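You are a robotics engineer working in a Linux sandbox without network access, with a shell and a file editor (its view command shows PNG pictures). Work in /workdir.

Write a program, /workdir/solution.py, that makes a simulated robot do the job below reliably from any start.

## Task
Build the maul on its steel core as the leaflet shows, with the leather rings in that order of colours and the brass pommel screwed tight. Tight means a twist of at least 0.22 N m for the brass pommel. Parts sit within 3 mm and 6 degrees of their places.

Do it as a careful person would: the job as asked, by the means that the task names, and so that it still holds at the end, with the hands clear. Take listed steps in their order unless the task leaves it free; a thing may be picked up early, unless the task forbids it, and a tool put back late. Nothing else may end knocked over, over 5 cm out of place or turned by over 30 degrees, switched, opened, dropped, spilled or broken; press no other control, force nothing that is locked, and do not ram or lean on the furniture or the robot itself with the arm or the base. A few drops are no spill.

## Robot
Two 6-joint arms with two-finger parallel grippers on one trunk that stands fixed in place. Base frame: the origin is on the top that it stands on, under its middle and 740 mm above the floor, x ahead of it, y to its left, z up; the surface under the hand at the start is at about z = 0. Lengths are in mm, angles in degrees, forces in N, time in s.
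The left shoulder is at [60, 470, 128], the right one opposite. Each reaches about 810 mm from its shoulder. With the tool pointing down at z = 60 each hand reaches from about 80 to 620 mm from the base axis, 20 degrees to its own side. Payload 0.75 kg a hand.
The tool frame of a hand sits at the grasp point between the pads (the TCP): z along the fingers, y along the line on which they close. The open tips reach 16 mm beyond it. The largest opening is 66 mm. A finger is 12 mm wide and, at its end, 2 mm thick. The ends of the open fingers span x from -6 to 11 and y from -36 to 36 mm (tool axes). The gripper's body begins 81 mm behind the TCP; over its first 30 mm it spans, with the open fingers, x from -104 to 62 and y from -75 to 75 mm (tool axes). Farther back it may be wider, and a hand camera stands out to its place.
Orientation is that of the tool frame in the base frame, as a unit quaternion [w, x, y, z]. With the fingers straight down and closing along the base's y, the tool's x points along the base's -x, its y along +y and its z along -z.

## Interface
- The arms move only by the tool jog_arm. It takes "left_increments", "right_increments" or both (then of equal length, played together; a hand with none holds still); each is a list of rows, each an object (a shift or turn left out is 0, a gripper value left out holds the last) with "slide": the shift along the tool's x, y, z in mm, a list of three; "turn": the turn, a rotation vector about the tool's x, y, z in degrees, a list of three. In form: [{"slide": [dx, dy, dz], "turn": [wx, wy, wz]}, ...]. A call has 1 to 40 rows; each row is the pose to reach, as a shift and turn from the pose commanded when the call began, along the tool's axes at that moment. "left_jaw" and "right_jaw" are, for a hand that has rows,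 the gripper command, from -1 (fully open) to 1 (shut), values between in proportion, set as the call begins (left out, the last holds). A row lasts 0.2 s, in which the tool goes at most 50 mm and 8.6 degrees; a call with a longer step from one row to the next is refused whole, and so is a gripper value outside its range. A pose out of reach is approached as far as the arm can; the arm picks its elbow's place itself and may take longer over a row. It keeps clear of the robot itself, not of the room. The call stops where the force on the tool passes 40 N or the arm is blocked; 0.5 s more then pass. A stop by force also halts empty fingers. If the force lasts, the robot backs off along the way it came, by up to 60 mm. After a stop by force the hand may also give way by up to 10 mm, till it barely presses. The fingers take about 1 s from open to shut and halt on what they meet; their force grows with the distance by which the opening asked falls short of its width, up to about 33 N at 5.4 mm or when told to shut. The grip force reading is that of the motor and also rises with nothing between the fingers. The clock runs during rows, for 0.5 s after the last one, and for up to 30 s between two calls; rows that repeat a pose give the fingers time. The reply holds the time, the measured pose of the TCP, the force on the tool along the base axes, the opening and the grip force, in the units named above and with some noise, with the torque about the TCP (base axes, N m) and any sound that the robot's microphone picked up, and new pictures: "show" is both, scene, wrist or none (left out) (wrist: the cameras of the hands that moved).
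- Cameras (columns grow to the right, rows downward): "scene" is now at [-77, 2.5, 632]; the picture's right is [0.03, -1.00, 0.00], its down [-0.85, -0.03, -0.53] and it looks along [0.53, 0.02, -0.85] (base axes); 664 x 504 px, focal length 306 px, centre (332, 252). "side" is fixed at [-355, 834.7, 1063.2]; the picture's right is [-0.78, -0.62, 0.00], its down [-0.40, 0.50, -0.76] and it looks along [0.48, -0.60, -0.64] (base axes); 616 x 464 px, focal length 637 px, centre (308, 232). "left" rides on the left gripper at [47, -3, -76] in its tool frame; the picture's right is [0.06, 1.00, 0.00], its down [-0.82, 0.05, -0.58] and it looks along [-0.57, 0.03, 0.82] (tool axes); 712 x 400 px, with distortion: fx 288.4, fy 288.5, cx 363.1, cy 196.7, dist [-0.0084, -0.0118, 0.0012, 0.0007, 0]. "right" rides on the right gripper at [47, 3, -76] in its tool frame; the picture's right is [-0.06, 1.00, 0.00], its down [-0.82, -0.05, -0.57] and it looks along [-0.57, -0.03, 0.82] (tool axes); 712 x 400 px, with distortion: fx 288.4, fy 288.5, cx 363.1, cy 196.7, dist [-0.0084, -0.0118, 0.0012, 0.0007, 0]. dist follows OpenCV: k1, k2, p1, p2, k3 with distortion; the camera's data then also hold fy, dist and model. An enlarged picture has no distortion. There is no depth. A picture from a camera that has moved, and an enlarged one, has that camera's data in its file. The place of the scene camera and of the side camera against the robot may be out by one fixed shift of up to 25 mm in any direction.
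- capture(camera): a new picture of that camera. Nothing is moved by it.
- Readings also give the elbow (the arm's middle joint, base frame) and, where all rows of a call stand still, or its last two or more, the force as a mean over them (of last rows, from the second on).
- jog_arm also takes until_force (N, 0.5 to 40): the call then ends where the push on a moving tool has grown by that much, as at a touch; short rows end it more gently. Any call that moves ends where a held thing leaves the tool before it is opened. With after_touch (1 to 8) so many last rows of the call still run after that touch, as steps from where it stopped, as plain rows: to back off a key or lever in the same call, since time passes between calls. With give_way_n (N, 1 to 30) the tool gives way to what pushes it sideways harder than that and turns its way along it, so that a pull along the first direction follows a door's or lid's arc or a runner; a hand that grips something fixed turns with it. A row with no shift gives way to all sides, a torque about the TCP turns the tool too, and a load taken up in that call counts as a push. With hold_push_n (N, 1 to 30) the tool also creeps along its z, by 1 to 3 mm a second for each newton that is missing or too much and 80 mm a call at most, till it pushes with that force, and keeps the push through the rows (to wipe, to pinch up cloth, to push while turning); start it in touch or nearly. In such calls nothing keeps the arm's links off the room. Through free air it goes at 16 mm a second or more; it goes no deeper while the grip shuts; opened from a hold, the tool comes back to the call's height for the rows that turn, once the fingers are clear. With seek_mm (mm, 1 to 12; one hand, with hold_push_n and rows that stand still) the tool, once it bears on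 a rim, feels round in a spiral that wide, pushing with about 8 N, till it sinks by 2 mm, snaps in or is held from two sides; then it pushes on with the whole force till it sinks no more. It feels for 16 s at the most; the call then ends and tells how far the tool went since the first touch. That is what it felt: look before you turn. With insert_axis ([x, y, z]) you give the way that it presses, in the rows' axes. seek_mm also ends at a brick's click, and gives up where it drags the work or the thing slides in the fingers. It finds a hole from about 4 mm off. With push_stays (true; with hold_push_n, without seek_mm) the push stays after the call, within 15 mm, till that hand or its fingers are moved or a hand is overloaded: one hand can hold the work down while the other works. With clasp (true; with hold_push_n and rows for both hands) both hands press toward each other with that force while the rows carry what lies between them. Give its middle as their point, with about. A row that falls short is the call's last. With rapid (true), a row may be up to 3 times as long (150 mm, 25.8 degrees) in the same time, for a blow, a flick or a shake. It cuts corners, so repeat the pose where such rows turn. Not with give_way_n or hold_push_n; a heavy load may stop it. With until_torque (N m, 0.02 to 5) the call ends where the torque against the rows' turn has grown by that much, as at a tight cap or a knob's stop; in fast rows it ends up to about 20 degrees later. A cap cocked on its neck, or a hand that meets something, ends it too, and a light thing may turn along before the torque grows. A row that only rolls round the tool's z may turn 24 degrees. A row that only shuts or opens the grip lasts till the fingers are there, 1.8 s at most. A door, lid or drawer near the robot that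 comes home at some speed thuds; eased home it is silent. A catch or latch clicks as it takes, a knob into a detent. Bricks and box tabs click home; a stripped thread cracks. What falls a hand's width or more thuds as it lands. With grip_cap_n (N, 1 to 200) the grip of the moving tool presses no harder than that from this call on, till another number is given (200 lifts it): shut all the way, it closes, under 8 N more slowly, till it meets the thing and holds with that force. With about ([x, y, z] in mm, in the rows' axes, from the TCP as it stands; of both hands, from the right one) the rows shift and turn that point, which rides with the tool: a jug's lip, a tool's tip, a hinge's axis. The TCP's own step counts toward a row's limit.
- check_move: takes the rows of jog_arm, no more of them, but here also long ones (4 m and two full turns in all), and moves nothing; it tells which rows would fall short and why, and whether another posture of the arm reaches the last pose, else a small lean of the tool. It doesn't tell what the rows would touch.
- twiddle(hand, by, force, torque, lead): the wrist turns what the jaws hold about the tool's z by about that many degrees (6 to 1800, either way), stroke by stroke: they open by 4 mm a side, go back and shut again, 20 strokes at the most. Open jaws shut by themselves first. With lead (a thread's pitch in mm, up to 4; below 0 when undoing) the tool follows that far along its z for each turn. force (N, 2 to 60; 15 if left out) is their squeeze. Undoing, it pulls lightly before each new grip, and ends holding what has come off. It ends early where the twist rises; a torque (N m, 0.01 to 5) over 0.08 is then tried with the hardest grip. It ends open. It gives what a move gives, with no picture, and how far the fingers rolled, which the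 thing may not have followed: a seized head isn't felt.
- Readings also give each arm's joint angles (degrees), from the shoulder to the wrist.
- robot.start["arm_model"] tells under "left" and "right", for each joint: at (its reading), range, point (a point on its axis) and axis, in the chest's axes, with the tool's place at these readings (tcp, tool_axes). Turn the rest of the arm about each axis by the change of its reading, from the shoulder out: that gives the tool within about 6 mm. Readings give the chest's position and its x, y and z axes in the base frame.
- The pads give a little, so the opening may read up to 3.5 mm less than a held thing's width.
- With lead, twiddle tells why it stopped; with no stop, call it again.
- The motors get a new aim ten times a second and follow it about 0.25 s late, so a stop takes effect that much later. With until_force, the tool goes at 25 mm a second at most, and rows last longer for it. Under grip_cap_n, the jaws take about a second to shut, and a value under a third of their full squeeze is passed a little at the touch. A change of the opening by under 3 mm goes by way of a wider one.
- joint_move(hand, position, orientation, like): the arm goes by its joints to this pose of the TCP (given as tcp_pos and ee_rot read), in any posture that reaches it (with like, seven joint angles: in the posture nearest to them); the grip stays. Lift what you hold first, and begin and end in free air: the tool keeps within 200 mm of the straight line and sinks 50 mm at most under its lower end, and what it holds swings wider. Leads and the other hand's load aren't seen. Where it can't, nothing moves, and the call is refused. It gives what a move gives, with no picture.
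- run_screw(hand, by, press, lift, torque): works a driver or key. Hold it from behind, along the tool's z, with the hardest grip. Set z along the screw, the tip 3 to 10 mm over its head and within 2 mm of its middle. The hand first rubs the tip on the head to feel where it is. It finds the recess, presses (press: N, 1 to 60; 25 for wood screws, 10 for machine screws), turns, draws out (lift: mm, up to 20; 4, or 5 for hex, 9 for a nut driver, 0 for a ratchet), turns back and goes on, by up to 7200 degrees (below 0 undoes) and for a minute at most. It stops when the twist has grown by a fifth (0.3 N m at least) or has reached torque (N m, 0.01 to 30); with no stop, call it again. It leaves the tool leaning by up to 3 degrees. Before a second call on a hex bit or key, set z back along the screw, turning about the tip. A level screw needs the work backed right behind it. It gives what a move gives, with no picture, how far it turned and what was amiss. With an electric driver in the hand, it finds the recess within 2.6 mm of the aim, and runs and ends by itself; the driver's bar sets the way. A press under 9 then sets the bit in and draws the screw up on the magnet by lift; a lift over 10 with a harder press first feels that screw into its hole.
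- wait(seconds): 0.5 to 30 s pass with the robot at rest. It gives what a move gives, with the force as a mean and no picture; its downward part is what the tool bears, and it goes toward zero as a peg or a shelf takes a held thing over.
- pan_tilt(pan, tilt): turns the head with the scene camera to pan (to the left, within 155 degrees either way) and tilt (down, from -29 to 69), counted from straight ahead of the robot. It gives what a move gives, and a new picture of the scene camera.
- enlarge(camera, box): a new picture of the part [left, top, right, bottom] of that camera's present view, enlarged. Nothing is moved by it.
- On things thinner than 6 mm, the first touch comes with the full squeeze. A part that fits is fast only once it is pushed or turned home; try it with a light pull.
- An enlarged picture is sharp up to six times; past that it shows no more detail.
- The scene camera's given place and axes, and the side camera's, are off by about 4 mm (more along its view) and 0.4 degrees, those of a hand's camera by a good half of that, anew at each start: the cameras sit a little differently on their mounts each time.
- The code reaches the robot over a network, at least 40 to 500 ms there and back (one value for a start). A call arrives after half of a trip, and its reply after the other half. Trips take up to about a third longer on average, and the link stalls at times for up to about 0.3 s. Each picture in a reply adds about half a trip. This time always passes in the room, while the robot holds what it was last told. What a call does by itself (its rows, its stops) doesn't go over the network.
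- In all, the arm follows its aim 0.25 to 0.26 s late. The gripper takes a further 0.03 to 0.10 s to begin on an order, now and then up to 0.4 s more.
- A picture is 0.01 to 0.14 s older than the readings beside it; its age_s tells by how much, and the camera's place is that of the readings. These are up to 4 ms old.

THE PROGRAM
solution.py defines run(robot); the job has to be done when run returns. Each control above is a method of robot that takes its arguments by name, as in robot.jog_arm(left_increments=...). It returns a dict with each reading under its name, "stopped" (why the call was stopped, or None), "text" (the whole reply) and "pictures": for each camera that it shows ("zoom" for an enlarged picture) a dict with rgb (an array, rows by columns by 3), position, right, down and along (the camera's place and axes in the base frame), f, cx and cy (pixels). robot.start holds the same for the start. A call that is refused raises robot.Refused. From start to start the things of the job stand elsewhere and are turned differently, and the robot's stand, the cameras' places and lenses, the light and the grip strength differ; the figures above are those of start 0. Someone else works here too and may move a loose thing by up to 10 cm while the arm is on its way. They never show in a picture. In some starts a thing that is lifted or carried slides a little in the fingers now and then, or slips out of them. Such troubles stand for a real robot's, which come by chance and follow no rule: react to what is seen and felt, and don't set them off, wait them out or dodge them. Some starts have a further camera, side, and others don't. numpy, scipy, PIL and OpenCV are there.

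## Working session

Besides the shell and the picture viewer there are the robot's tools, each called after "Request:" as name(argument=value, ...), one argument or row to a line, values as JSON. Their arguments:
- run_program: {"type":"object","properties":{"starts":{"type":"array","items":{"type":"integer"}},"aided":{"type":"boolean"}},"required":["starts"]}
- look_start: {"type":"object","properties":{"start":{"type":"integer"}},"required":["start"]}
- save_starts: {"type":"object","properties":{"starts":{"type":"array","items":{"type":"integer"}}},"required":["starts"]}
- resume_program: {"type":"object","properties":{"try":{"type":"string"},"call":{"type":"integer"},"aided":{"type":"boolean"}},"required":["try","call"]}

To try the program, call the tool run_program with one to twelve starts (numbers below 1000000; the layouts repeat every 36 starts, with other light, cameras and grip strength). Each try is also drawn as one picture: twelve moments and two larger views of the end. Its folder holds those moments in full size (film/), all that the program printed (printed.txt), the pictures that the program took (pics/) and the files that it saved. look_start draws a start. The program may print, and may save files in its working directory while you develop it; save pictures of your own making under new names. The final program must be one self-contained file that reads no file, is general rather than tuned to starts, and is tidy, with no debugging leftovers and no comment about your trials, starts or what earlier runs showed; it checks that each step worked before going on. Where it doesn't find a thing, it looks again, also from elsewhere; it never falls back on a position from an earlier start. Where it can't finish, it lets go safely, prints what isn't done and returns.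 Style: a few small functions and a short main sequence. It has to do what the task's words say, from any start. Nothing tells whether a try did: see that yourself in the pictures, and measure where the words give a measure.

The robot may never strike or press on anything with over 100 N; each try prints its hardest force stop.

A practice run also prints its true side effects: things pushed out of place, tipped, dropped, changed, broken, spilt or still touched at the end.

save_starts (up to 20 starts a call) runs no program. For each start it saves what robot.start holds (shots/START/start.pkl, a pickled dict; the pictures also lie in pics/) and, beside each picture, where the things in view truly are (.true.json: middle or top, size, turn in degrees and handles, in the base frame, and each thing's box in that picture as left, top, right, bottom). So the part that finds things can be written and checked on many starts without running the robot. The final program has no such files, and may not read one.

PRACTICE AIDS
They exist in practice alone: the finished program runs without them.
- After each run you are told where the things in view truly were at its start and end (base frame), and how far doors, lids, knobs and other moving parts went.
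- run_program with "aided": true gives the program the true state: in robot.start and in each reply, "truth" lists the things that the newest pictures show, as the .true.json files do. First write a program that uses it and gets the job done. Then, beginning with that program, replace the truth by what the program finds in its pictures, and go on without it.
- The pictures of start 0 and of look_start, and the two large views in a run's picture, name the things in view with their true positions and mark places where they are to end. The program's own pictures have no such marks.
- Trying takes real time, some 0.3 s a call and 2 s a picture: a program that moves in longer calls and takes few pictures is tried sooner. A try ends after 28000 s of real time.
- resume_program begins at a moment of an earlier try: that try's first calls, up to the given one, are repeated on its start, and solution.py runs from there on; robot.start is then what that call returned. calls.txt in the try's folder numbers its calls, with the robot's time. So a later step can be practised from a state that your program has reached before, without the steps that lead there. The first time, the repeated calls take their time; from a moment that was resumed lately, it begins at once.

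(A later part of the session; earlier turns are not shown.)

```bash
cd /workdir && wc -l src/*.py && cat src/10_base.py src/20_shapes.py src/30_view.py
```

```text
   87 src/10_base.py
  113 src/20_shapes.py
  131 src/30_view.py
   26 src/40_arm.py
  261 src/42_hand.py
  235 src/50_find.py
  378 src/60_work.py
   51 src/90_main.py
 1282 total
"""Builds the stacked leather maul on its steel core.

The head camera reads the leaflet and finds the parts. A hand takes each part,
centres it over the core with two cameras and slides it down. The pommel is
screwed on in strokes round the core. Lengths are in mm, angles in degrees.
"""
import itertools
from contextlib import suppress
from dataclasses import dataclass, replace

import cv2
import numpy as np
from scipy.ndimage import median_filter
from scipy.optimize import linear_sum_assignment
from scipy.signal import find_peaks
from scipy.spatial.transform import Rotation

norm, inv = np.linalg.norm, np.linalg.inv
UP = np.array([0.0, 0.0, 1.0])


class Setback(Exception):
    """A step did not work out."""


# ---------------------------------------------------------------- geometry

def unit(v):
    return v / (norm(v, axis=-1, keepdims=True) + 1e-12)


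def frame(place=(0, 0, 0), turn=(0, 0, 0)):
    """4 x 4 poses from places and rotation vectors."""
    place, turn = np.broadcast_arrays(np.asarray(place, float), np.asarray(turn, float))
    pose = np.tile(np.eye(4), place.shape[:-1] + (1, 1))
    turns = Rotation.from_rotvec(np.radians(turn).reshape(-1, 3))
    pose[..., :3, :3] = turns.as_matrix().reshape(turn.shape + (3,))
    pose[..., :3, 3] = place
    return pose


def spin(axis, angle):
    return frame(turn=np.multiply.outer(angle, np.eye(3)["xyz".index(axis)]))


def at(pose):
    return pose[..., :3, 3]


def axis_of(pose):
    return pose[..., :3, 2]


def turn_of(pose):
    return Rotation.from_matrix(pose[..., :3, :3]).as_rotvec(degrees=True)


def carry(pose, points):
    """Points given in the pose's axes, in base axes."""
    return points @ np.swapaxes(pose[..., :3, :3], -1, -2) + at(pose)[..., None, :]


def nudge(pose, shift=(0, 0, 0), turn=(0, 0, 0)):
    """The pose turned about its own origin and shifted, both in base axes."""
    return frame(at(pose) + shift, turn) @ frame(-at(pose)) @ pose


def between(start, goal, shares):
    return nudge(start, np.outer(shares, at(goal) - at(start)), np.outer(shares, turn_of(goal @ inv(start))))


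def swing(a, b):
    """The shortest turn from direction a to direction b."""
    normal = np.cross(a, b)
    return unit(normal) * np.degrees(np.arctan2(norm(normal), a @ b))


def tilt_between(a, b):
    return norm(swing(axis_of(a), axis_of(b)))


def bearing(v):
    return np.degrees(np.arctan2(v[..., 1], v[..., 0]))


def grid(*ranges):
    return np.array(list(itertools.product(*ranges)), float)


# ------------------------------------------------------------------ shapes

class Turned:
    """A round part: its profile as (radius, height) from below, its bore, and which corners show no edge."""

    def __init__(self, name, profile, bores=(0, 0), either_way=False, smooth=()):
        self.name, self.bores, self.either_way, self.smooth = name, bores, either_way, smooth
        self.profile = np.array(profile, float)
        self.radius, self.half = self.profile.max(axis=0)
        sides = np.diff(self.profile, axis=0)
        self.normals = np.vstack([(0, -1), unit(sides[:, ::-1] * (1, -1)), (0, 1)])
        self.corners = carry(spin("z", np.arange(0, 360, 20)), np.insert(self.profile, 1, 0, axis=1)).reshape(-1, 3)

    def edges(self, eye, count):
        """Points and directions of the edges seen from eye, in the part's axes."""
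        angle = (np.arange(count) + 0.5) * 2 * np.pi / count
        out = np.c_[np.cos(angle), np.sin(angle), 0 * angle]
        along = out[:, [1, 0, 2]] * (-1, 1, 0)
        corners = np.vstack([self.profile[:1], self.profile])
        level = (self.normals * (corners - (0, eye[2]))).sum(axis=1)
        facing = np.outer(self.normals[:, 0], out @ eye) > level[:, None]
        found, size = [], max(self.radius, 10)
        for i, (r, z) in enumerate(self.profile):
            seen = facing[i] ^ facing[i + 1] if i in self.smooth else facing[i] | facing[i + 1]
            seen &= np.diff(np.arange(count + 1) * r // size) > 0
            if i or self.bores[0]:
                found.append((r * out[seen] + z * UP, along[seen]))
        for end in (0, -1):
            if self.bores[end] and facing[end, 0]:
                found.append((self.bores[end] * out[::2] + self.profile[end, 1] * UP, along[::2]))
        for i, (low, high) in enumerate(zip(self.profile, self.profile[1:]), 1):
            cosine = level[i] / (self.normals[i, 0] * norm(eye[:2]) + 1e-9)
            steps = round(norm(high - low) * count / (5 * size))
            if abs(cosine) < 1 and steps:
                for a in np.arctan2(eye[1], eye[0]) + np.arccos(cosine) * np.array([-1, 1]):
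                    plane = np.array([(np.cos(a), np.sin(a), 0), UP])
                    found.append(line(low @ plane, high @ plane, steps))
        return [np.vstack(column) for column in zip(*found)]

    def distance(self, points):
        beside = np.hypot(points[..., 0], points[..., 1]) - self.radius
        beyond = np.maximum(points[..., 2] - self.half, self.profile[0, 1] - points[..., 2])
        return np.where((beside > 0) & (beyond > 0), np.hypot(beside, beyond), np.maximum(beside, beyond))


class Wire:
    """A thing known by its straight edges, given as chains of corners."""

    def __init__(self, name, *chains, box=()):
        self.name, self.box, self.corners = name, np.array(box), grid(*zip(*box))
        self.lines = [pair for chain in chains for pair in itertools.pairwise(np.array(chain, float))]

    def edges(self, eye, count):
        return [np.vstack(column) for column in zip(*(line(a, b, count // 2) for a, b in self.lines))]

    def distance(self, points):
        return np.maximum(self.box[0] - points, points - self.box[1]).max(axis=-1)


class Pile:
    """Round shapes on one axis, each given with its height and with how densely its edges count."""

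    def __init__(self, *layers):
        self.layers = layers

    def edges(self, eye, count):
        found = [(*shape.edges(eye - z * UP, count * density), z) for shape, z, density in self.layers]
        return np.vstack([points + z * UP for points, _, z in found]), np.vstack([ways for _, ways, _ in found])


def line(a, b, count):
    share = (np.arange(count)[:, None] + 0.5) / count
    return a + share * (b - a), np.tile(unit(b - a), (count, 1))


@dataclass(eq=False)
class Thing:
    shape: object
    pose: np.ndarray
    score: float = 0.0
    evidence: float = 0.0
    colour: np.ndarray = None
    doubt: np.ndarray = None


HEAD = Turned("head", [(25, -35), (27, -33), (27, 33), (25, 35)], (5.7, 5.7), True)
GUARD = Turned("brass guard", [(22, -7), (22, 1), (16.5, 7)], (6, 6))
RING = Turned("leather ring", [(16.5, -8.5), (16.5, 8.5)], (5.6, 5.6), True)
FERRULE = Turned("ferrule", [(16.3, -5), (17, -4.3), (17, 4.3), (16.3, 5)], (5.8, 5.8), True, (0, 3))
POMMEL = Turned("brass pommel", [(16.2, -11.2), (18.1, -9.1), (18.1, 3), (16, 7.1), (7.4, 11.2)], (4.5, 0), smooth=(3, 4))
FINGER_EDGES = [(12, 44.5, -4), (7, 39.3, 16)], [(7, 33.2, 16), (-2, 33.2, 16), (-10, 35.7, -4)]
FINGERS = Wire("fingertips", *(np.multiply(chain, (1, side, 1)) for chain in FINGER_EDGES for side in (-1, 1)))
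BOARD = Wire("board", [(-110, -300, 0), (110, -300, 0), (110, 300, 0), (-110, 300, 0), (-110, -300, 0)],
             [(-110, -300, -12), (-110, 300, -12)], box=[(-110, -300, -12), (110, 300, 0)])
LEAFLET = Wire("leaflet", [(-210, 0, 0), (210, 0, 0), (210, 300, 0), (-210, 300, 0), (-210, 0, 0)],
               box=[(-210, -10, -150), (210, 300, 0)])
HAND_BOXES = [Wire("gripper", box=[(-40, -77, -240), (64, 77, -70)]),
              Wire("motor", box=[(-112, -24, -145), (0, 24, -85)]),
              Wire("fingers", box=[(-15, -45, -70), (20, 45, 16)])]
BOARD_TOP, SEAT, TIP_HEIGHT = 12, 24, 231
THREAD_GAP, PITCH = 7, 1.25  # the way down the thread in all, and in one turn


def core_end(length):
    """So much of the core's upper end."""
    profile = [(r, z) for r, z in ((5, -17.8), (3.9, -13.8), (3.9, -2.3), (3, 0)) if z > 1 - length]
    return Turned("core", [(profile[0][0], -length)] + profile, smooth=range(len(profile) - 2))


def column(place, radius, top):
    return Thing(Turned("column", [(radius, -top), (radius, 0)]), frame((place[0], place[1], top)))


# ------------------------------------------------------------------ seeing

class View:
    """A picture, the pose of its camera and its colour gradients."""

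    def __init__(self, rgb, pose, focal, centre):
        self.rgb, self.pose, self.focal, self.centre = rgb, pose, focal, np.asarray(centre)
        self.size = np.array(rgb.shape[1::-1])
        tone = cv2.GaussianBlur(rgb.astype(np.float32), (0, 0), 0.9)
        self.slopes = [cv2.Sobel(tone, -1, *way) / 8 for way in ((1, 0), (0, 1))]
        self.light = cv2.blur(tone, (5, 5)) + 40

    def shrunk(self, factor):
        rgb = cv2.resize(self.rgb, None, fx=factor, fy=factor, interpolation=cv2.INTER_AREA)
        return View(rgb, self.pose, self.focal * factor, self.centre * factor)

    def depth(self, points):
        return (points - at(self.pose)) @ axis_of(self.pose)

    def pixels(self, points):
        local = (points - at(self.pose)) @ self.pose[:3, :3]
        return self.centre - 0.5 + self.focal * local[..., :2] / np.maximum(local[..., 2:], 1)

    def colours(self, points):
        return sample(self.rgb, self.pixels(points))

    def outline(self, thing, count=60):
        """The thing's edge points in this picture, their pixels and their normals there."""
        points, ways = thing.shape.edges(carry(inv(thing.pose), at(self.pose))[0], count)
        points, ahead = carry(thing.pose, points), carry(thing.pose, points + 0.1 * ways)
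        pixels = self.pixels(points)
        normals = unit(self.pixels(ahead) - pixels)[:, ::-1] * (-1, 1)
        return points, pixels, normals

    def covered(self, things, grown=0):
        """Which pixels the things cover, with a margin of so many mm."""
        mask = np.zeros(self.rgb.shape[:2], np.uint8)
        for thing in things:
            hull = cv2.convexHull(np.clip(self.pixels(carry(thing.pose, thing.shape.corners)), -1e4, 1e4).astype(np.int32))
            margin = abs(grown) * self.focal / max(self.depth(at(thing.pose)), 100)
            cv2.fillConvexPoly(mask, hull, 1)
            cv2.polylines(mask, [hull], True, int(grown >= 0), int(2 * margin) + 1)
        return mask > 0

    def without(self, things):
        """This view, blind to all edges where it shows the things."""
        self.slopes = [slope * ~self.covered(things, 2)[..., None] for slope in self.slopes]
        return self

    def contrast(self, pixels, normals, light):
        """From 0 to 1, how clear an edge crosses each pixel square to its normal."""
        du, dv = (sample(slope, pixels) / light for slope in self.slopes)
        nu, nv = normals[..., :1].astype(np.float32), normals[..., 1:].astype(np.float32)
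        excess = np.maximum(norm(du * nu + dv * nv, axis=-1) - 1.5 * norm(du * nv - dv * nu, axis=-1), 0)
        return excess / (excess + 0.015)


def sample(image, pixels):
    grid = pixels.astype(np.float32).reshape(len(pixels), -1, 2)
    return cv2.remap(image, grid, None, cv2.INTER_LINEAR).reshape(*pixels.shape[:-1], -1)


def search(view, guesses, reach, grain):
    """Each guess slid across the picture to its best match, best first.

    reach is how far it may slide and grain the size of a step, both in mm.
    """
    depth = view.depth(at(guesses[0].pose))
    view = view.shrunk(min(1, depth / view.focal / grain))
    span = int(reach * view.focal / depth) + 1
    grid = np.dstack(np.meshgrid(*map(np.arange, view.size)))
    angles = np.arange(12) * np.pi / 12
    maps = np.array([np.pad(view.contrast(grid, np.array([np.cos(a), np.sin(a)]), 2 * view.light), 2 * span + 1) for a in angles])
    windows = np.lib.stride_tricks.sliding_window_view(maps, (2 * span + 1,) * 2, axis=(1, 2))
    found = []
    for guess in guesses:
        _, pixels, normals = view.outline(guess, 32)
        u, v = np.clip(np.round(pixels) + span + 1, 0, view.size + 2 * span + 1).astype(int).T
        scores = windows[np.round(bearing(normals) / 15).astype(int) % 12, v, u].mean(axis=0)
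        _, score, _, best = cv2.minMaxLoc(scores)
        shift = view.pose[:3, :2] @ (np.array(best) - span) * view.depth(at(guess.pose)) / view.focal
        found.append(replace(guess, pose=nudge(guess.pose, shift), score=score))
    return sorted(found, key=lambda thing: -thing.score)


def edge_offsets(view, thing, reach):
    """For each edge point: its pixel's rates with the pose, the offset to the nearest edge, and a weight."""
    points, pixels, normals = view.outline(thing)
    steps = np.linspace(-reach, reach, 25)
    light = np.maximum(sample(view.light, pixels[:, None]), 40)
    contrast = view.contrast(pixels[:, None] + steps[:, None] * normals[:, None], normals[:, None], light)
    peaks = contrast[:, 1:-1] * (contrast[:, 1:-1] >= np.maximum(contrast[:, 2:], contrast[:, :-2]))
    peaks *= np.exp(-0.7 * (steps[1:-1] / reach) ** 2)
    offsets = steps[1 + peaks.argmax(axis=1)]
    moves = [*np.eye(3), *(np.radians(np.cross(a, points - at(thing.pose))) for a in np.eye(3))]
    rates = np.array([((view.pixels(points + 0.01 * m) - pixels) * normals).sum(axis=1) * 100 for m in moves]).T
    inside = ((pixels > 0) & (pixels < view.size)).all(axis=1)
    return rates[inside], offsets[inside], peaks.max(axis=1)[inside]


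def fit(view, thing, place_doubt, turn_doubt, first_reach=8):
    """The thing moved until its outline lies on the edges in the view, which are at first sought within so many pixels."""
    stiffness, total = 3 / np.r_[np.ones(3) * place_doubt, np.ones(3) * turn_doubt] ** 2, np.zeros(6)
    for reach in (*np.geomspace(first_reach, 2, 5), 2):
        rates, offsets, weights = edge_offsets(view, thing, reach)
        step = np.zeros(6)
        for spread in reach / np.array([1.5, 2, 3]):
            trust = weights / (1 + ((offsets - rates @ step) / spread) ** 2) ** 2
            doubt = inv(rates.T * trust @ rates + np.diag(stiffness))
            step = doubt @ (rates.T * trust @ offsets - stiffness * total)
        total += step
        score = weights[abs(offsets - rates @ step) < 1.2].sum() / max(len(weights), 40)
        thing = replace(thing, pose=nudge(thing.pose, step[:3], step[3:]), score=score, doubt=3 * doubt)
    return thing


def best(things):
    return max(things, key=lambda thing: thing.score)


def as_far_as(view, thing, point):
    """The thing, moved along the line of sight until it is as far away as the point."""
    return at_depths(view, thing, [norm(point - at(view.pose)) - norm(at(thing.pose) - at(view.pose))])[0]


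def at_depths(view, thing, shifts):
    """Copies of the thing, moved along the line of sight."""
    sight = unit(at(thing.pose) - at(view.pose))
    return [replace(thing, pose=nudge(thing.pose, sight * shift)) for shift in shifts]
```

```bash
cd /workdir && cat src/40_arm.py src/42_hand.py
```

```text
# -------------------------------------------------------------------- arms

UPPER_ARM, FOREARM, WRIST_TO_TCP, ELBOW_KINK = 305.9, 300.0, 199.75, 11.23


def arm_pose(shoulder, joints):
    """The tool's pose at these joint angles."""
    q = np.moveaxis(joints, -1, 0)
    return (frame(shoulder) @ spin("z", q[0]) @ spin("y", q[1] + ELBOW_KINK) @ frame(UPPER_ARM * UP)
            @ spin("y", q[2] - ELBOW_KINK) @ frame(FOREARM * UP)
            @ spin("z", q[3]) @ spin("y", q[4]) @ spin("z", q[5]) @ frame(WRIST_TO_TCP * UP))


def arm_joints(shoulder, pose):
    """The joint angles for this tool pose, elbow up; beyond its reach the arm is straight."""
    wrist = at(pose) - WRIST_TO_TCP * axis_of(pose) - shoulder
    cosine = ((wrist ** 2).sum(axis=-1) - UPPER_ARM ** 2 - FOREARM ** 2) / (2 * UPPER_ARM * FOREARM)
    bend = np.arccos(np.clip(cosine, -1, 1))
    lean = (np.arctan2(norm(wrist[..., :2], axis=-1), wrist[..., 2])
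            - np.arctan2(FOREARM * np.sin(bend), UPPER_ARM + FOREARM * np.cos(bend)))
    rest = inv(spin("z", bearing(wrist)) @ spin("y", np.degrees(lean + bend))) @ pose
    return np.stack([bearing(wrist), np.degrees(lean) - ELBOW_KINK, np.degrees(bend) + ELBOW_KINK,
                     bearing(axis_of(rest)), np.degrees(np.arccos(np.clip(rest[..., 2, 2], -1, 1))),
                     bearing(rest[..., 2, :2] * (-1, 1))], axis=-1)


JOINT_RANGE = np.array([(-150, -60, 30, -140, 12, -165), (150, 65, 168, 140, 120, 165)])
FRICTION = np.array([(-0.13, -1.15, -0.75, -0.2, -0.45, -0.2),  # by how much a joint trails its aim, either way
                     (0.13, 0.8, 0.2, 0.2, 0.05, 0.2)])
DROOP = np.array([0, 0.2, 0, 0, 2.3, 0])
OPEN, PAD = 66, np.array([2.5, 0, 4])


def hand_hull(opening):
    """Points on the skin of a hand, in its tool axes."""
    parts = [grid((-24, 0, 24), np.linspace(-77, 77, 9), (-80, -108)),
             grid((-35, 0, 35), (-35, 0, 35), (-130, -160, -190, -220)),
             grid((44, 64), (-11, 11), (-94, -80)), grid([55], (-11, 11), [-71])]
    parts += [grid([x], (-22, 0, 22), [z]) for x, z in
              ((-36, -84), (-42, -112), (-60, -112), (-78, -102), (-97, -90), (-112, -118), (-75, -140))]
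    for back in (0, 8, 16, 28, 41, 56, 71, 86):
        wide, outer = min(6 + 0.31 * back, 28), opening / 2 + min(3 + 0.35 * back, 26)
        inner = opening / 2 + 0.1 * back
        parts.append(grid(PAD[0] + np.array([-wide, 0, wide]), (-outer, -inner, inner, outer), [16 - back]))
    return np.vstack(parts)


def camera_pose(picture):
    pose = np.eye(4)
    pose[:3] = np.transpose([picture[key] for key in ("right", "down", "along", "position")])
    return pose


class Rig:
    """The robot and its newest readings."""

    def __init__(self, robot):
        self.robot, self.readings = robot, dict(robot.start)

    def call(self, control, **arguments):
        reply = getattr(self.robot, control)(**arguments)
        self.readings.update(reply)
        return reply

    def close_up(self, camera, pose, fix, point, radius):
        """An enlarged view of all within radius of the point. fix takes the camera's given pose to its true one."""
        lens = self.robot.start["pictures"][camera]
        size = np.array(lens["rgb"].shape[1::-1])
        local = carry(inv(fix @ pose), point)[0]
        half = size / 2 * np.clip(2 * radius * lens["f"] / abs(local[2]) / size[1], 1 / 6, 1)
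        middle = np.clip((lens["cx"], lens["cy"]) + lens["f"] * local[:2] / local[2], half, size - half)
        zoom = self.call("enlarge", camera=camera, box=np.r_[middle - half, middle + half].tolist())["pictures"]["zoom"]
        return View(zoom["rgb"], fix @ camera_pose(zoom), zoom["f"], (zoom["cx"], zoom["cy"]))


class Head:
    """The scene camera. fix takes its given pose to its true one."""

    def __init__(self, rig):
        self.rig, self.fix = rig, np.eye(4)
        self.given = self.pan = None

    def turn(self, pan):
        if pan != self.pan:
            self.pan, self.given = pan, camera_pose(self.rig.call("pan_tilt", pan=pan, tilt=54)["pictures"]["scene"])

    def look(self, point, radius):
        return self.rig.close_up("scene", self.given, self.fix, point, radius)


class Hand:
    """One arm. Its joints truly stand off their readings by a sag, which it learns from what it sees."""

    def __init__(self, rig, side):
        self.rig, self.side, self.sign = rig, side, 1 if side == "left" else -1
        self.shoulder = np.add(rig.readings["chest position"], rig.readings["arm_model"][side]["point"][1])
        self.lens = inv(self.read_pose()) @ camera_pose(rig.readings["pictures"][side])
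        self.lens_fix, self.sags, self.friction = np.eye(4), [], FRICTION
        self.opening, self.load, self.source, self.stopped = OPEN, None, None, None
        self.aim_afresh()
        if np.allclose(self.aim[:3, :3], np.diag([-1, 1, -1]), atol=0.03):
            self.aim[:3, :3] = np.diag([-1, 1, -1])

    def aim_afresh(self):
        self.aim, self.plan = self.read_pose(), self.joints(self.read_pose())
        self.lead = np.zeros(6)

    def pin_aim(self):
        """Tells the arm its aim outright, since rows count from it and a row that fell short has moved it."""
        with suppress(self.rig.robot.Refused):
            self.rig.call("joint_move", hand=self.side, position=at(self.aim).tolist(),
                          orientation=np.roll(Rotation.from_matrix(self.aim[:3, :3]).as_quat(), 1).tolist(),
                          like=self.reading("joint angles").tolist())

    def reading(self, name):
        return np.array(self.rig.readings[f"{self.side}_{name}"])

    def read_pose(self):
        joints = np.delete(self.reading("joint angles"), 2) * (-self.sign, 1, 1, -self.sign, 1, -self.sign)
        pose = arm_pose(self.shoulder, joints)
        return nudge(pose, self.reading("tcp_pos") - at(pose))

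    def sag(self, joints):
        """The sag in this posture, from the nearest postures in which it was learnt."""
        if not self.sags:
            return DROOP
        postures, sags = np.moveaxis(self.sags, 1, 0)
        return np.average(sags, axis=0, weights=(9 + ((postures - joints) ** 2).sum(axis=1)) ** -2.0)

    def true_joints(self, read):
        return read + self.sag(read + self.sag(read))

    def joints(self, pose=None):
        return self.true_joints(self.joints(self.read_pose())) if pose is None else arm_joints(self.shoulder, pose)

    def pose(self, joints=None):
        return arm_pose(self.shoulder, self.joints() if joints is None else joints)

    def planned(self):
        return self.pose(self.true_joints(self.plan))

    def held(self):
        return replace(self.load, pose=self.pose() @ self.load.pose)

    def look(self, point, radius):
        read = self.read_pose()
        return self.rig.close_up(self.side, read @ self.lens, self.pose() @ self.lens_fix @ inv(read), point, radius)

    def learn_sag(self, seen, true, tilt_doubt=0.5):
        """Corrects the sag so that the thing that the hand has seen comes to lie at its true pose."""
        joints, relative = self.joints(), inv(self.pose()) @ seen.pose
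        spread, noise = np.diag([1, 1, 1, 2, 2, 2]), np.diag([0.01] * 3 + [tilt_doubt ** 2] * 3)
        noise[3:, 3:] += 4 * seen.doubt[3:, 3:]
        for _ in range(2):
            poses = self.pose(joints + np.vstack([np.zeros(6), 0.1 * np.eye(6)])) @ relative
            misses = np.c_[at(true) - at(poses), np.degrees(np.cross(axis_of(poses), axis_of(true)))]
            rates = 10 * (misses[0] - misses[1:]).T
            joints = joints + spread @ rates.T @ np.linalg.solve(rates @ spread @ rates.T + noise, misses[0])
            noise[3:, 3:] *= 100
        self.sags = [entry for entry in self.sags if norm(entry[0] - joints) > 18]
        self.sags.append((joints, joints - self.joints(self.read_pose())))

    def jog(self, steps, opening, options):
        """Sends these steps as rows. Tells whether they were run to the end."""
        if opening is not None:
            self.opening, options = opening, {**options, f"{self.side}_jaw": float(1 - 2 * opening / OPEN)}
        rows = [{"slide": at(step).tolist(), "turn": turn_of(step).tolist()} for step in steps]
        reply = self.rig.call("jog_arm", **{f"{self.side}_increments": rows}, **options)
        self.aim, self.stopped = self.aim @ steps[-1], reply["stopped"]
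        if self.stopped or "out of reach" in reply["text"]:
            self.aim_afresh()
            if "now the measured one" not in reply["text"]:
                self.pin_aim()
        if self.load and self.reading("gripper_width") < 6:
            lost, self.load = self.load, None
            raise Setback(f"the {lost.shape.name} slipped out of the fingers")
        return not self.stopped

    def grip(self, opening):
        """Opens or shuts the fingers where the hand is. Returns the width between them."""
        self.load = None
        self.jog([np.eye(4)], opening, {})
        return float(self.reading("gripper_width"))

    def play(self, path, opening=None, ahead=6, **options):
        """Runs through these joint angles, each joint aimed ahead by its friction. Tells whether it got through."""
        aims = [self.aim]
        for joints in np.clip(path, *JOINT_RANGE):
            joints = joints - self.sag(joints)
            self.lead, self.plan = np.clip(self.lead + ahead * (joints - self.plan), *self.friction), joints
            step = inv(aims[-1]) @ self.pose(joints + self.lead)
            count = int(max(norm(at(step)) / 49, norm(turn_of(step)) / 8.3)) + 1
            aims += [aims[-1] @ frame(at(step) * k / count, turn_of(step) * k / count) for k in range(1, count + 1)]
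        return all(self.jog(inv(self.aim) @ aims[k:k + 40], opening, options) for k in range(1, len(aims), 40))

    def slide(self, goal, step=12, **options):
        start = self.planned()
        count = int(max(norm(at(goal) - at(start)), 5 * norm(turn_of(goal @ inv(start)))) / step) + 1
        return self.play(self.joints(between(start, goal, np.arange(1, count + 1) / count)), **options)

    def shove(self, shift, step=8):
        """Shifts the aim without turning it at all, which is the most exact way to make a short move."""
        count = int(norm(shift) / step) + 1
        aims = nudge(self.aim, np.outer(np.arange(1, count + 3).clip(max=count) / count, shift))
        self.plan = self.joints(aims[-1]) - self.lead
        return self.jog(inv(self.aim) @ aims, None, {})

    def take_stock(self, before=None):
        """Plans on from where the joints stand. Their trail since they left the angles before tells their friction."""
        joints = self.joints(self.read_pose())
        pushed = self.lead == self.friction
        self.plan, self.lead = joints, np.clip(self.plan + self.lead - joints, -4, 4)
        ways, width = np.array([[-1], [1]]), FRICTION[1] - FRICTION[0]
        edges = self.friction
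        if before is not None:
            moved = ways * (joints - before) > 0.04
            edges = np.where(pushed, self.lead + 0.05 * ways * width * ~moved, edges)
            edges = np.where(ways * (joints - before) > 0.25, self.lead, edges)
        self.friction = self.lead + ways * np.clip(ways * (edges - self.lead), 0, width)

    def settle(self, goal, within, shares=(0.5, 0.7), point=PAD):
        """Closes in on the goal in ever shorter steps, till this point of the tool is within so many mm of its place."""
        for share in (*shares, 1, 1, 1, 0):
            miss = (carry(goal, point) - carry(self.pose(), point))[0]
            if norm(miss / within) < 1 or not share:
                return norm(miss / within) < 3
            before = self.joints(self.read_pose())
            if not (self.slide(nudge(goal, (share - 1) * miss), 8) if norm(miss) > 15 else self.shove(share * miss)):
                return False
            self.take_stock(before)

    def hull(self):
        if self.load is None:
            return hand_hull(max(self.opening, 40))
        return np.vstack([hand_hull(2 * self.load.shape.radius), carry(self.load.pose, self.load.shape.corners)])

    def clearance(self, joints, hull, obstacles):
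        """How far the hand and forearm stay from all obstacles; below 0 also where a joint is out of range."""
        poses = self.pose(joints)
        elbow = frame(self.shoulder) @ spin("z", joints[..., 0]) @ spin("y", joints[..., 1] + ELBOW_KINK)
        elbow, wrist = carry(elbow, UPPER_ARM * UP[None]), carry(poses, -WRIST_TO_TCP * UP[None])
        points = np.concatenate([carry(poses, hull), wrist + np.linspace(0, 1, 12)[:, None] * (elbow - wrist)], -2)
        margins = np.r_[np.clip(0.08 * (16 - hull[:, 2]), 0, 12), [45] * 12]
        gaps = points[..., 2]
        for thing in obstacles:
            gaps = np.minimum(gaps, thing.shape.distance((points - at(thing.pose)) @ thing.pose[:3, :3]))
        in_range = ((joints > JOINT_RANGE[0]) & (joints < JOINT_RANGE[1])).all(axis=-1)
        return np.where(in_range, (gaps - margins).min(axis=-1), -99)

    def by_joints(self, start, end):
        poses = self.pose(np.linspace(start, end, 6))
        steps = inv(poses[:-1]) @ poses[1:]
        count = int(5 * max(norm(at(steps), axis=1).max() / 18, norm(turn_of(steps), axis=1).max() / 3.6)) + 1
        return np.linspace(start, end, count + 1)[1:]

    def route(self, goal, obstacles):
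        """Joint angles that lead to the goal by the shortest detour that keeps clear of the obstacles."""
        start, end, hull = self.true_joints(self.plan), self.joints(goal), self.hull()
        rng = np.random.default_rng(0)
        shares = rng.uniform((0, 0.5), (0.5, 1), (250, 2))[..., None]
        detours = rng.normal((0, -8, -4, 0, 4, 0), (10, 15, 15, 8, 15, 8), (250, 6)) * np.linspace(0, 2, 250)[:, None]
        choice = (-12, None)
        for vias in start + shares * (end - start) + detours[:, None]:
            if self.clearance(np.linspace(*vias, 5), hull, obstacles).min() < 0:
                continue
            path = np.vstack([self.by_joints(*ends) for ends in itertools.pairwise([start, *vias, end])])
            gaps = self.clearance(np.clip(path, *JOINT_RANGE + [[0.1], [-0.1]]), hull, obstacles)
            rise = 3 * np.arange(len(path))
            spare = (gaps - np.minimum(25, np.minimum(gaps[0] + rise, gaps[-1] + rise[::-1]))).min()
            choice = max(choice, (spare, path), key=lambda entry: entry[0])
            if spare > -2:
                break
        if choice[1] is None:
            raise Setback(f"the {self.side} hand finds no clear way")
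        return choice[1]

    def travel(self, goal, obstacles, opening=None):
        """Goes to the goal round the obstacles, and once more slowly if it is stopped."""
        for pace in (2, 1):
            if abs(self.joints(goal) - self.joints()).max() < 3 and opening in (None, self.opening):
                return
            path, self.friction = self.route(goal, obstacles), (self.friction + FRICTION) / 2
            if self.play([path[0], *path[pace:-2:pace], *path[-2:], path[-1]], opening):
                return self.take_stock()
        raise Setback(f"the {self.side} hand is held up")
```

```bash
cd /workdir && cat src/50_find.py
```

```text
# ----------------------------------------------------------------- finding

STEPS = [HEAD, GUARD] + 6 * [RING] + [FERRULE, POMMEL]
DRAWN_AT = [(-80, 208), (0, 226), (80, 226), (160, 226), (-160, 139), (-80, 139), (0, 137), (80, 137), (160, 142), (-160, 53)]
PRINT_CURVE = (-1.6, -1.3, -0.95, -0.6, 0), (-1.42, -0.74, -0.3, -0.1, 0.05)  # from printed tones to real ones
HUES = np.array([(1, 0, 0.12), (-1, 1, 0.12), (0, -1, 0.12)])  # from tones to redness, yellowness and lightness
WOOD = np.array([0.13, 0.24, -0.01])
ATTITUDES = [spin("z", turn) @ spin("y", tilt) for tilt in range(0, 181, 15)
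             for turn in np.linspace(0, 360, int(23.9 * np.sin(np.radians(tilt))) + 1, endpoint=False)]


def height_of(step):
    """The height of the stack before that step."""
    return SEAT + sum(2 * shape.half for shape in STEPS[:step])


def find(view, thing, reach, tilt_doubt):
    """The thing in this view, within reach of where it is expected and tilted by about tilt_doubt at most."""
    across = view.pose[:3, 0], np.cross(view.pose[:3, 0], axis_of(thing.pose))
    depths = np.linspace(-1, 1, 7) * (0.4 * reach + 0.03 * view.depth(at(thing.pose)))
    tilts = grid(*2 * [(-tilt_doubt, 0, tilt_doubt) if tilt_doubt > 1 else (0,)]) @ across
    guesses = [guess for pose in nudge(thing.pose, turn=tilts) for guess in at_depths(view, replace(thing, pose=pose), depths)]
    found = [fit(view, match, 20, tilt_doubt) for match in search(view, guesses, reach, 0.5)[:16]]
    return max(found, key=lambda seen: seen.score - 0.02 * (tilt_between(seen.pose, thing.pose) / tilt_doubt) ** 2)


def find_sheet(head, shape, poses, radius):
    """The board or the leaflet, near any of the poses. The head turns about until it shows."""
    for pan in (0, 35, -35):
        head.turn(pan)
        view = head.look(carry(head.given, 500 * UP)[0], 600)
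        matches = search(view, [Thing(shape, pose) for pose in poses], 40, 5)[:8]
        rough = best(fit(view, match, 30, (0.5, 0.5, 10), 5) for match in matches)
        view = head.look(carry(rough.pose, shape.box.mean(axis=0) * (1, 1, 0))[0], radius)
        matches = search(view, at_depths(view, rough, range(-20, 21, 5)), 10, 1.5)[:4]
        sheet = best(fit(view, match, 30, (0.5, 0.5, 10), 5) for match in matches)
        if sheet.score > 0.6:
            return sheet, view
    raise Setback(f"the {shape.name} is not to be seen")


def find_board(head):
    """The board. Its level top and the foot of the head's own pole tell where the scene camera truly is."""
    poses = [frame((x, y, BOARD_TOP), turn * UP) for x, y, turn in grid(range(210, 491, 40), range(-240, 241, 60), range(-12, 13, 4))]
    board, _ = find_sheet(head, BOARD, poses, 330)
    head.fix = frame((*at(board.pose)[:2], BOARD_TOP), swing(axis_of(board.pose), UP)) @ frame(-at(board.pose))
    foot = column((1.4, 0), 50.8, 30)
    view = head.look(at(foot.pose), 100)
    seen = best(fit(view, match, (20, 20, 3), 0.1, 4) for match in search(view, at_depths(view, foot, range(-20, 21, 5)), 35, 1))
    if seen.score < 0.3:
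        raise Setback("the scene camera does not show the foot of its pole")
    seen, = at_depths(view, seen, [at(seen.pose)[2] - at(foot.pose)[2]])
    head.fix = frame((at(foot.pose) - at(seen.pose)) * (1, 1, 0)) @ head.fix
    return replace(board, pose=head.fix @ board.pose)


def tones(pixels):
    return np.log(pixels + 12.0)


def mid_tone(pixels):
    return tones(np.median(pixels.reshape(-1, 3), axis=0))


def read_leaflet(head):
    """The leaflet, and the colour in which it draws the part of each step."""
    poses = [frame((x, y, 6), (turn - 90) * UP) @ spin("x", 60)
             for x, y, turn in grid(range(360, 681, 40), range(-660, 661, 60), range(-15, 16, 5))]
    leaflet, view = find_sheet(head, LEAFLET, poses, 230)
    patch = grid(np.r_[-9:-4, 5:10], range(-2, 3), [0])
    inks, paper = (np.array([mid_tone(view.colours(carry(leaflet.pose, patch + (x - aside, y, 0)))) for x, y in DRAWN_AT])
                   for aside in (0, 26))
    return leaflet, np.interp(inks - paper, *PRINT_CURVE) @ HUES


def at_rest(view, part, board):
    """The part, moved along the line of sight until it rests on the board or on the mat."""
    up = axis_of(part.pose)[2]
    lowest = at(part.pose)[2] + (part.shape.profile @ (-norm(axis_of(part.pose)[:2]), up)).min()
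    low, high = at_depths(view, part, (np.array([0, BOARD_TOP]) - lowest) / unit(at(part.pose) - at(view.pose))[2])
    margin = 25 if 0.17 < abs(up) < 0.985 else -3
    return high if (abs(at(inv(board.pose) @ high.pose)) < BOARD.box[1] - margin)[:2].all() else low


def evidence(view, part, board):
    """How much speaks for the part: the length of edge that it explains, less for an unlikely way to lie."""
    up, beside = axis_of(part.pose)[2], (abs(at(inv(board.pose) @ part.pose)) - BOARD.box[1])[:2].max()
    unlikely = (0.17 < abs(up) < 0.985 and abs(beside - 8) > 20) + (up < 0.6 and part.shape is not HEAD)
    return (part.score - 0.2 - 0.07 * unlikely) * len(view.outline(part, 32)[0]) * part.shape.radius / 5


def match_shape(view, spot, shape, chart):
    """The best match of the shape at the spot, however it may lie."""
    board = chart.board
    guesses = [at_rest(view, Thing(shape, frame(spot) @ attitude), board)
               for attitude in ATTITUDES if attitude[2, 2] > -0.1 or not shape.either_way]
    matches = search(view, guesses, max(shape.radius, shape.half), shape.radius / 14)[:30]
    matches.sort(key=lambda part: -evidence(view, replace(part, score=part.score + 0.1), board) * chart.filling(part))
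    found = [at_rest(view, fit(view, at_rest(view, match, board), 3, 20, shape.radius / 2), board) for match in matches[:8]]
    for part in found:
        part.evidence = evidence(view, part, board) * chart.filling(part)
    part = max(found, key=lambda part: part.evidence)
    if axis_of(part.pose)[2] > 0.99:
        part = at_rest(view, replace(part, pose=frame(at(part.pose))), board)
    return replace(part, colour=mid_tone(view.rgb[view.covered([part])]) @ HUES - chart.white)


class Chart(View):
    """A view turned square to the board, 2 mm a pixel. odd tells how unlike wood or mat each pixel is."""

    def __init__(self, view, board, margin, hiding):
        self.board, self.corner = board, board.pose @ frame(BOARD.box[1] + (margin, margin, 0)) @ spin("z", -90) @ spin("x", 180)
        rows, columns = BOARD.box[1, :2] + margin
        places = self.place(np.dstack(np.meshgrid(range(columns), range(rows))))
        eye = carry(inv(self.corner), at(view.pose))[0]
        super().__init__(cv2.GaussianBlur(view.colours(places), (0, 0), 0.6), self.corner @ frame(eye), -eye[2] / 2, eye[:2] / 2)
        self.shown = (sample(np.ones(view.rgb.shape[:2]), view.pixels(places))[..., 0] > 0.99) & ~self.covered(hiding, 3)
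        colours, wood = tones(self.rgb) @ HUES, (slice(margin // 2, -margin // 2),) * 2
        self.white = np.median(colours[wood][self.shown[wood]], axis=0) - WOOD
        stripes = np.median(np.where(self.shown[..., None], colours, self.white + WOOD)[wood], axis=1, keepdims=True)
        rest = colours[wood] - stripes
        rest -= median_filter(rest * (norm(rest, axis=-1, keepdims=True) < 0.22), (1, 45, 1))
        odd = colours[..., 0] - np.percentile(colours[self.shown, 0], 20)
        odd[wood] = 2.5 * norm(rest, axis=-1)
        self.odd = cv2.morphologyEx(np.clip(odd - 0.08, 0, 0.4) * self.shown, cv2.MORPH_OPEN, np.ones((4, 4)))

    def place(self, pixels):
        return carry(self.corner, np.insert(2 * pixels + 1.0, 2, 0, axis=-1))

    def filling(self, part):
        """From 0 to 1, how well odd pixels fill the part."""
        inside = self.covered([part])
        return np.sqrt(np.minimum(8 * self.odd[inside], 1).sum() / (1 + np.where(self.shown, 1, 0.3)[inside].sum()))


class Bench:
    """What is known of the robot, of the loose parts and of the stack on the core."""

    def __init__(self, head, hands):
        self.head, self.hands = head, hands
        self.board = find_board(head)
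        self.leaflet, self.colours = read_leaflet(head)
        self.finds, self.step = [], 0

    @property
    def tip(self):
        return np.r_[at(self.board.pose)[:2], TIP_HEIGHT]

    @property
    def top(self):
        return height_of(self.step)

    @property
    def stack(self):
        return [self.stacked(step) for step in range(self.step)]

    def stacked(self, step):
        return Thing(STEPS[step], frame((*self.tip[:2], height_of(step) + STEPS[step].half)))

    def other(self, hand):
        return self.hands[hand is self.hands[0]]

    def upright(self):
        return [column(self.tip, 5, TIP_HEIGHT), *self.stack]

    def fixtures(self, hands):
        columns = [(self.tip, 43, SEAT), ((-10, 0), 65, 200)]
        columns += [(hand.shoulder, *size) for hand in self.hands for size in ((108, 15), (65, 170))]
        return [*(column(*sizes) for sizes in columns), *self.upright(),
                *(Thing(box, hand.pose()) for hand in hands for box in HAND_BOXES)]

    def obstacles(self, hand):
        return [self.board, self.leaflet, *self.fixtures([self.other(hand)]), *self.loose().values()]

    def merit(self, find, step):
        """Above 0 where the find may be the part for that step."""
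        part, wanted = find[STEPS[step]], self.colours[step]
        return np.log(max(part.evidence, 1) / 14) - 4 * norm(part.colour - wanted) / (1 + 1.5 * norm(wanted[:2]))

    def loose(self):
        """The parts found so far, by their steps. A find holds the best match of each shape at one spot."""
        steps = range(self.step, len(STEPS))
        merits = np.array([self.merit(find, step) for step in steps for find in self.finds]).reshape(len(steps), len(self.finds))
        pairs = zip(*linear_sum_assignment(merits.clip(0), maximize=True))
        return {steps[i]: self.finds[k][STEPS[steps[i]]] for i, k in pairs if merits[i, k] > 0}

    def forget(self, part):
        self.finds = [find for find in self.finds if part not in find.values()]

    def follow_board(self, view):
        seen = fit(view, search(view, [self.board], 25, 2)[0], (20, 20, 0.01), (0.01, 0.01, 5))
        if seen.score > 0.5 and abs(carry(seen.pose, BOARD.corners) - carry(self.board.pose, BOARD.corners)).max() > 3:
            self.board = seen

    def survey(self, camera, margin):
        """Forgets the parts that are gone, and looks closely at all else that lies within margin of the board."""
        view, steps = camera.look(at(self.board.pose), 280 + margin), range(self.step, len(STEPS))
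        if camera is self.head:
            self.follow_board(view)
        chart = Chart(view, self.board, margin, [self.leaflet, *self.fixtures(self.hands)])
        for part in self.loose().values():
            inside = chart.covered([part])
            if chart.shown[inside].sum() > 0.7 * inside.sum() and fit(view, part, 2, 2, 3).score < 0.55 * part.score:
                self.forget(part)
        unexplained = chart.odd * ~chart.covered(self.loose().values(), 7)
        for _ in range(25):
            _, strength, _, pixel = cv2.minMaxLoc(cv2.GaussianBlur(unexplained, (0, 0), 5, borderType=cv2.BORDER_CONSTANT))
            if strength < 0.04:
                break
            spot = chart.place(np.array(pixel))[0]
            close = camera.look(spot, 50).without(self.upright())
            find = {shape: match_shape(close, spot, shape, chart) for shape in set(STEPS[self.step:])}
            step = max(steps, key=lambda step: self.merit(find, step))
            inside = chart.covered([find[STEPS[step]]], 7)
            if self.merit(find, step) > 0 and unexplained[inside].sum() > 0.5 * chart.odd[inside].sum():
                self.finds.append(find)
                unexplained[inside] = 0
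            cv2.circle(unexplained, pixel, 11, 0, -1)

    def shows_stacked(self, camera):
        """Whether this camera shows the part of the present step in its place on the core."""
        place = self.stacked(self.step)
        place.pose = nudge(place.pose, THREAD_GAP * UP * (place.shape is POMMEL))
        view = camera.look(at(place.pose), place.shape.half + 40)
        seen = find(view, place, 10, 1)
        across = at(as_far_as(view, seen, at(place.pose)).pose) - at(place.pose)
        return seen.score > 0.4 and norm(across) < 5 and norm(at(seen.pose) - at(place.pose)) < 18

    def check_stack(self):
        """Goes on to the next step if the present part sits on the core. Tells whether it does."""
        sits = any(self.shows_stacked(camera) for camera in (self.head, *self.hands))
        self.step += sits
        return sits
```

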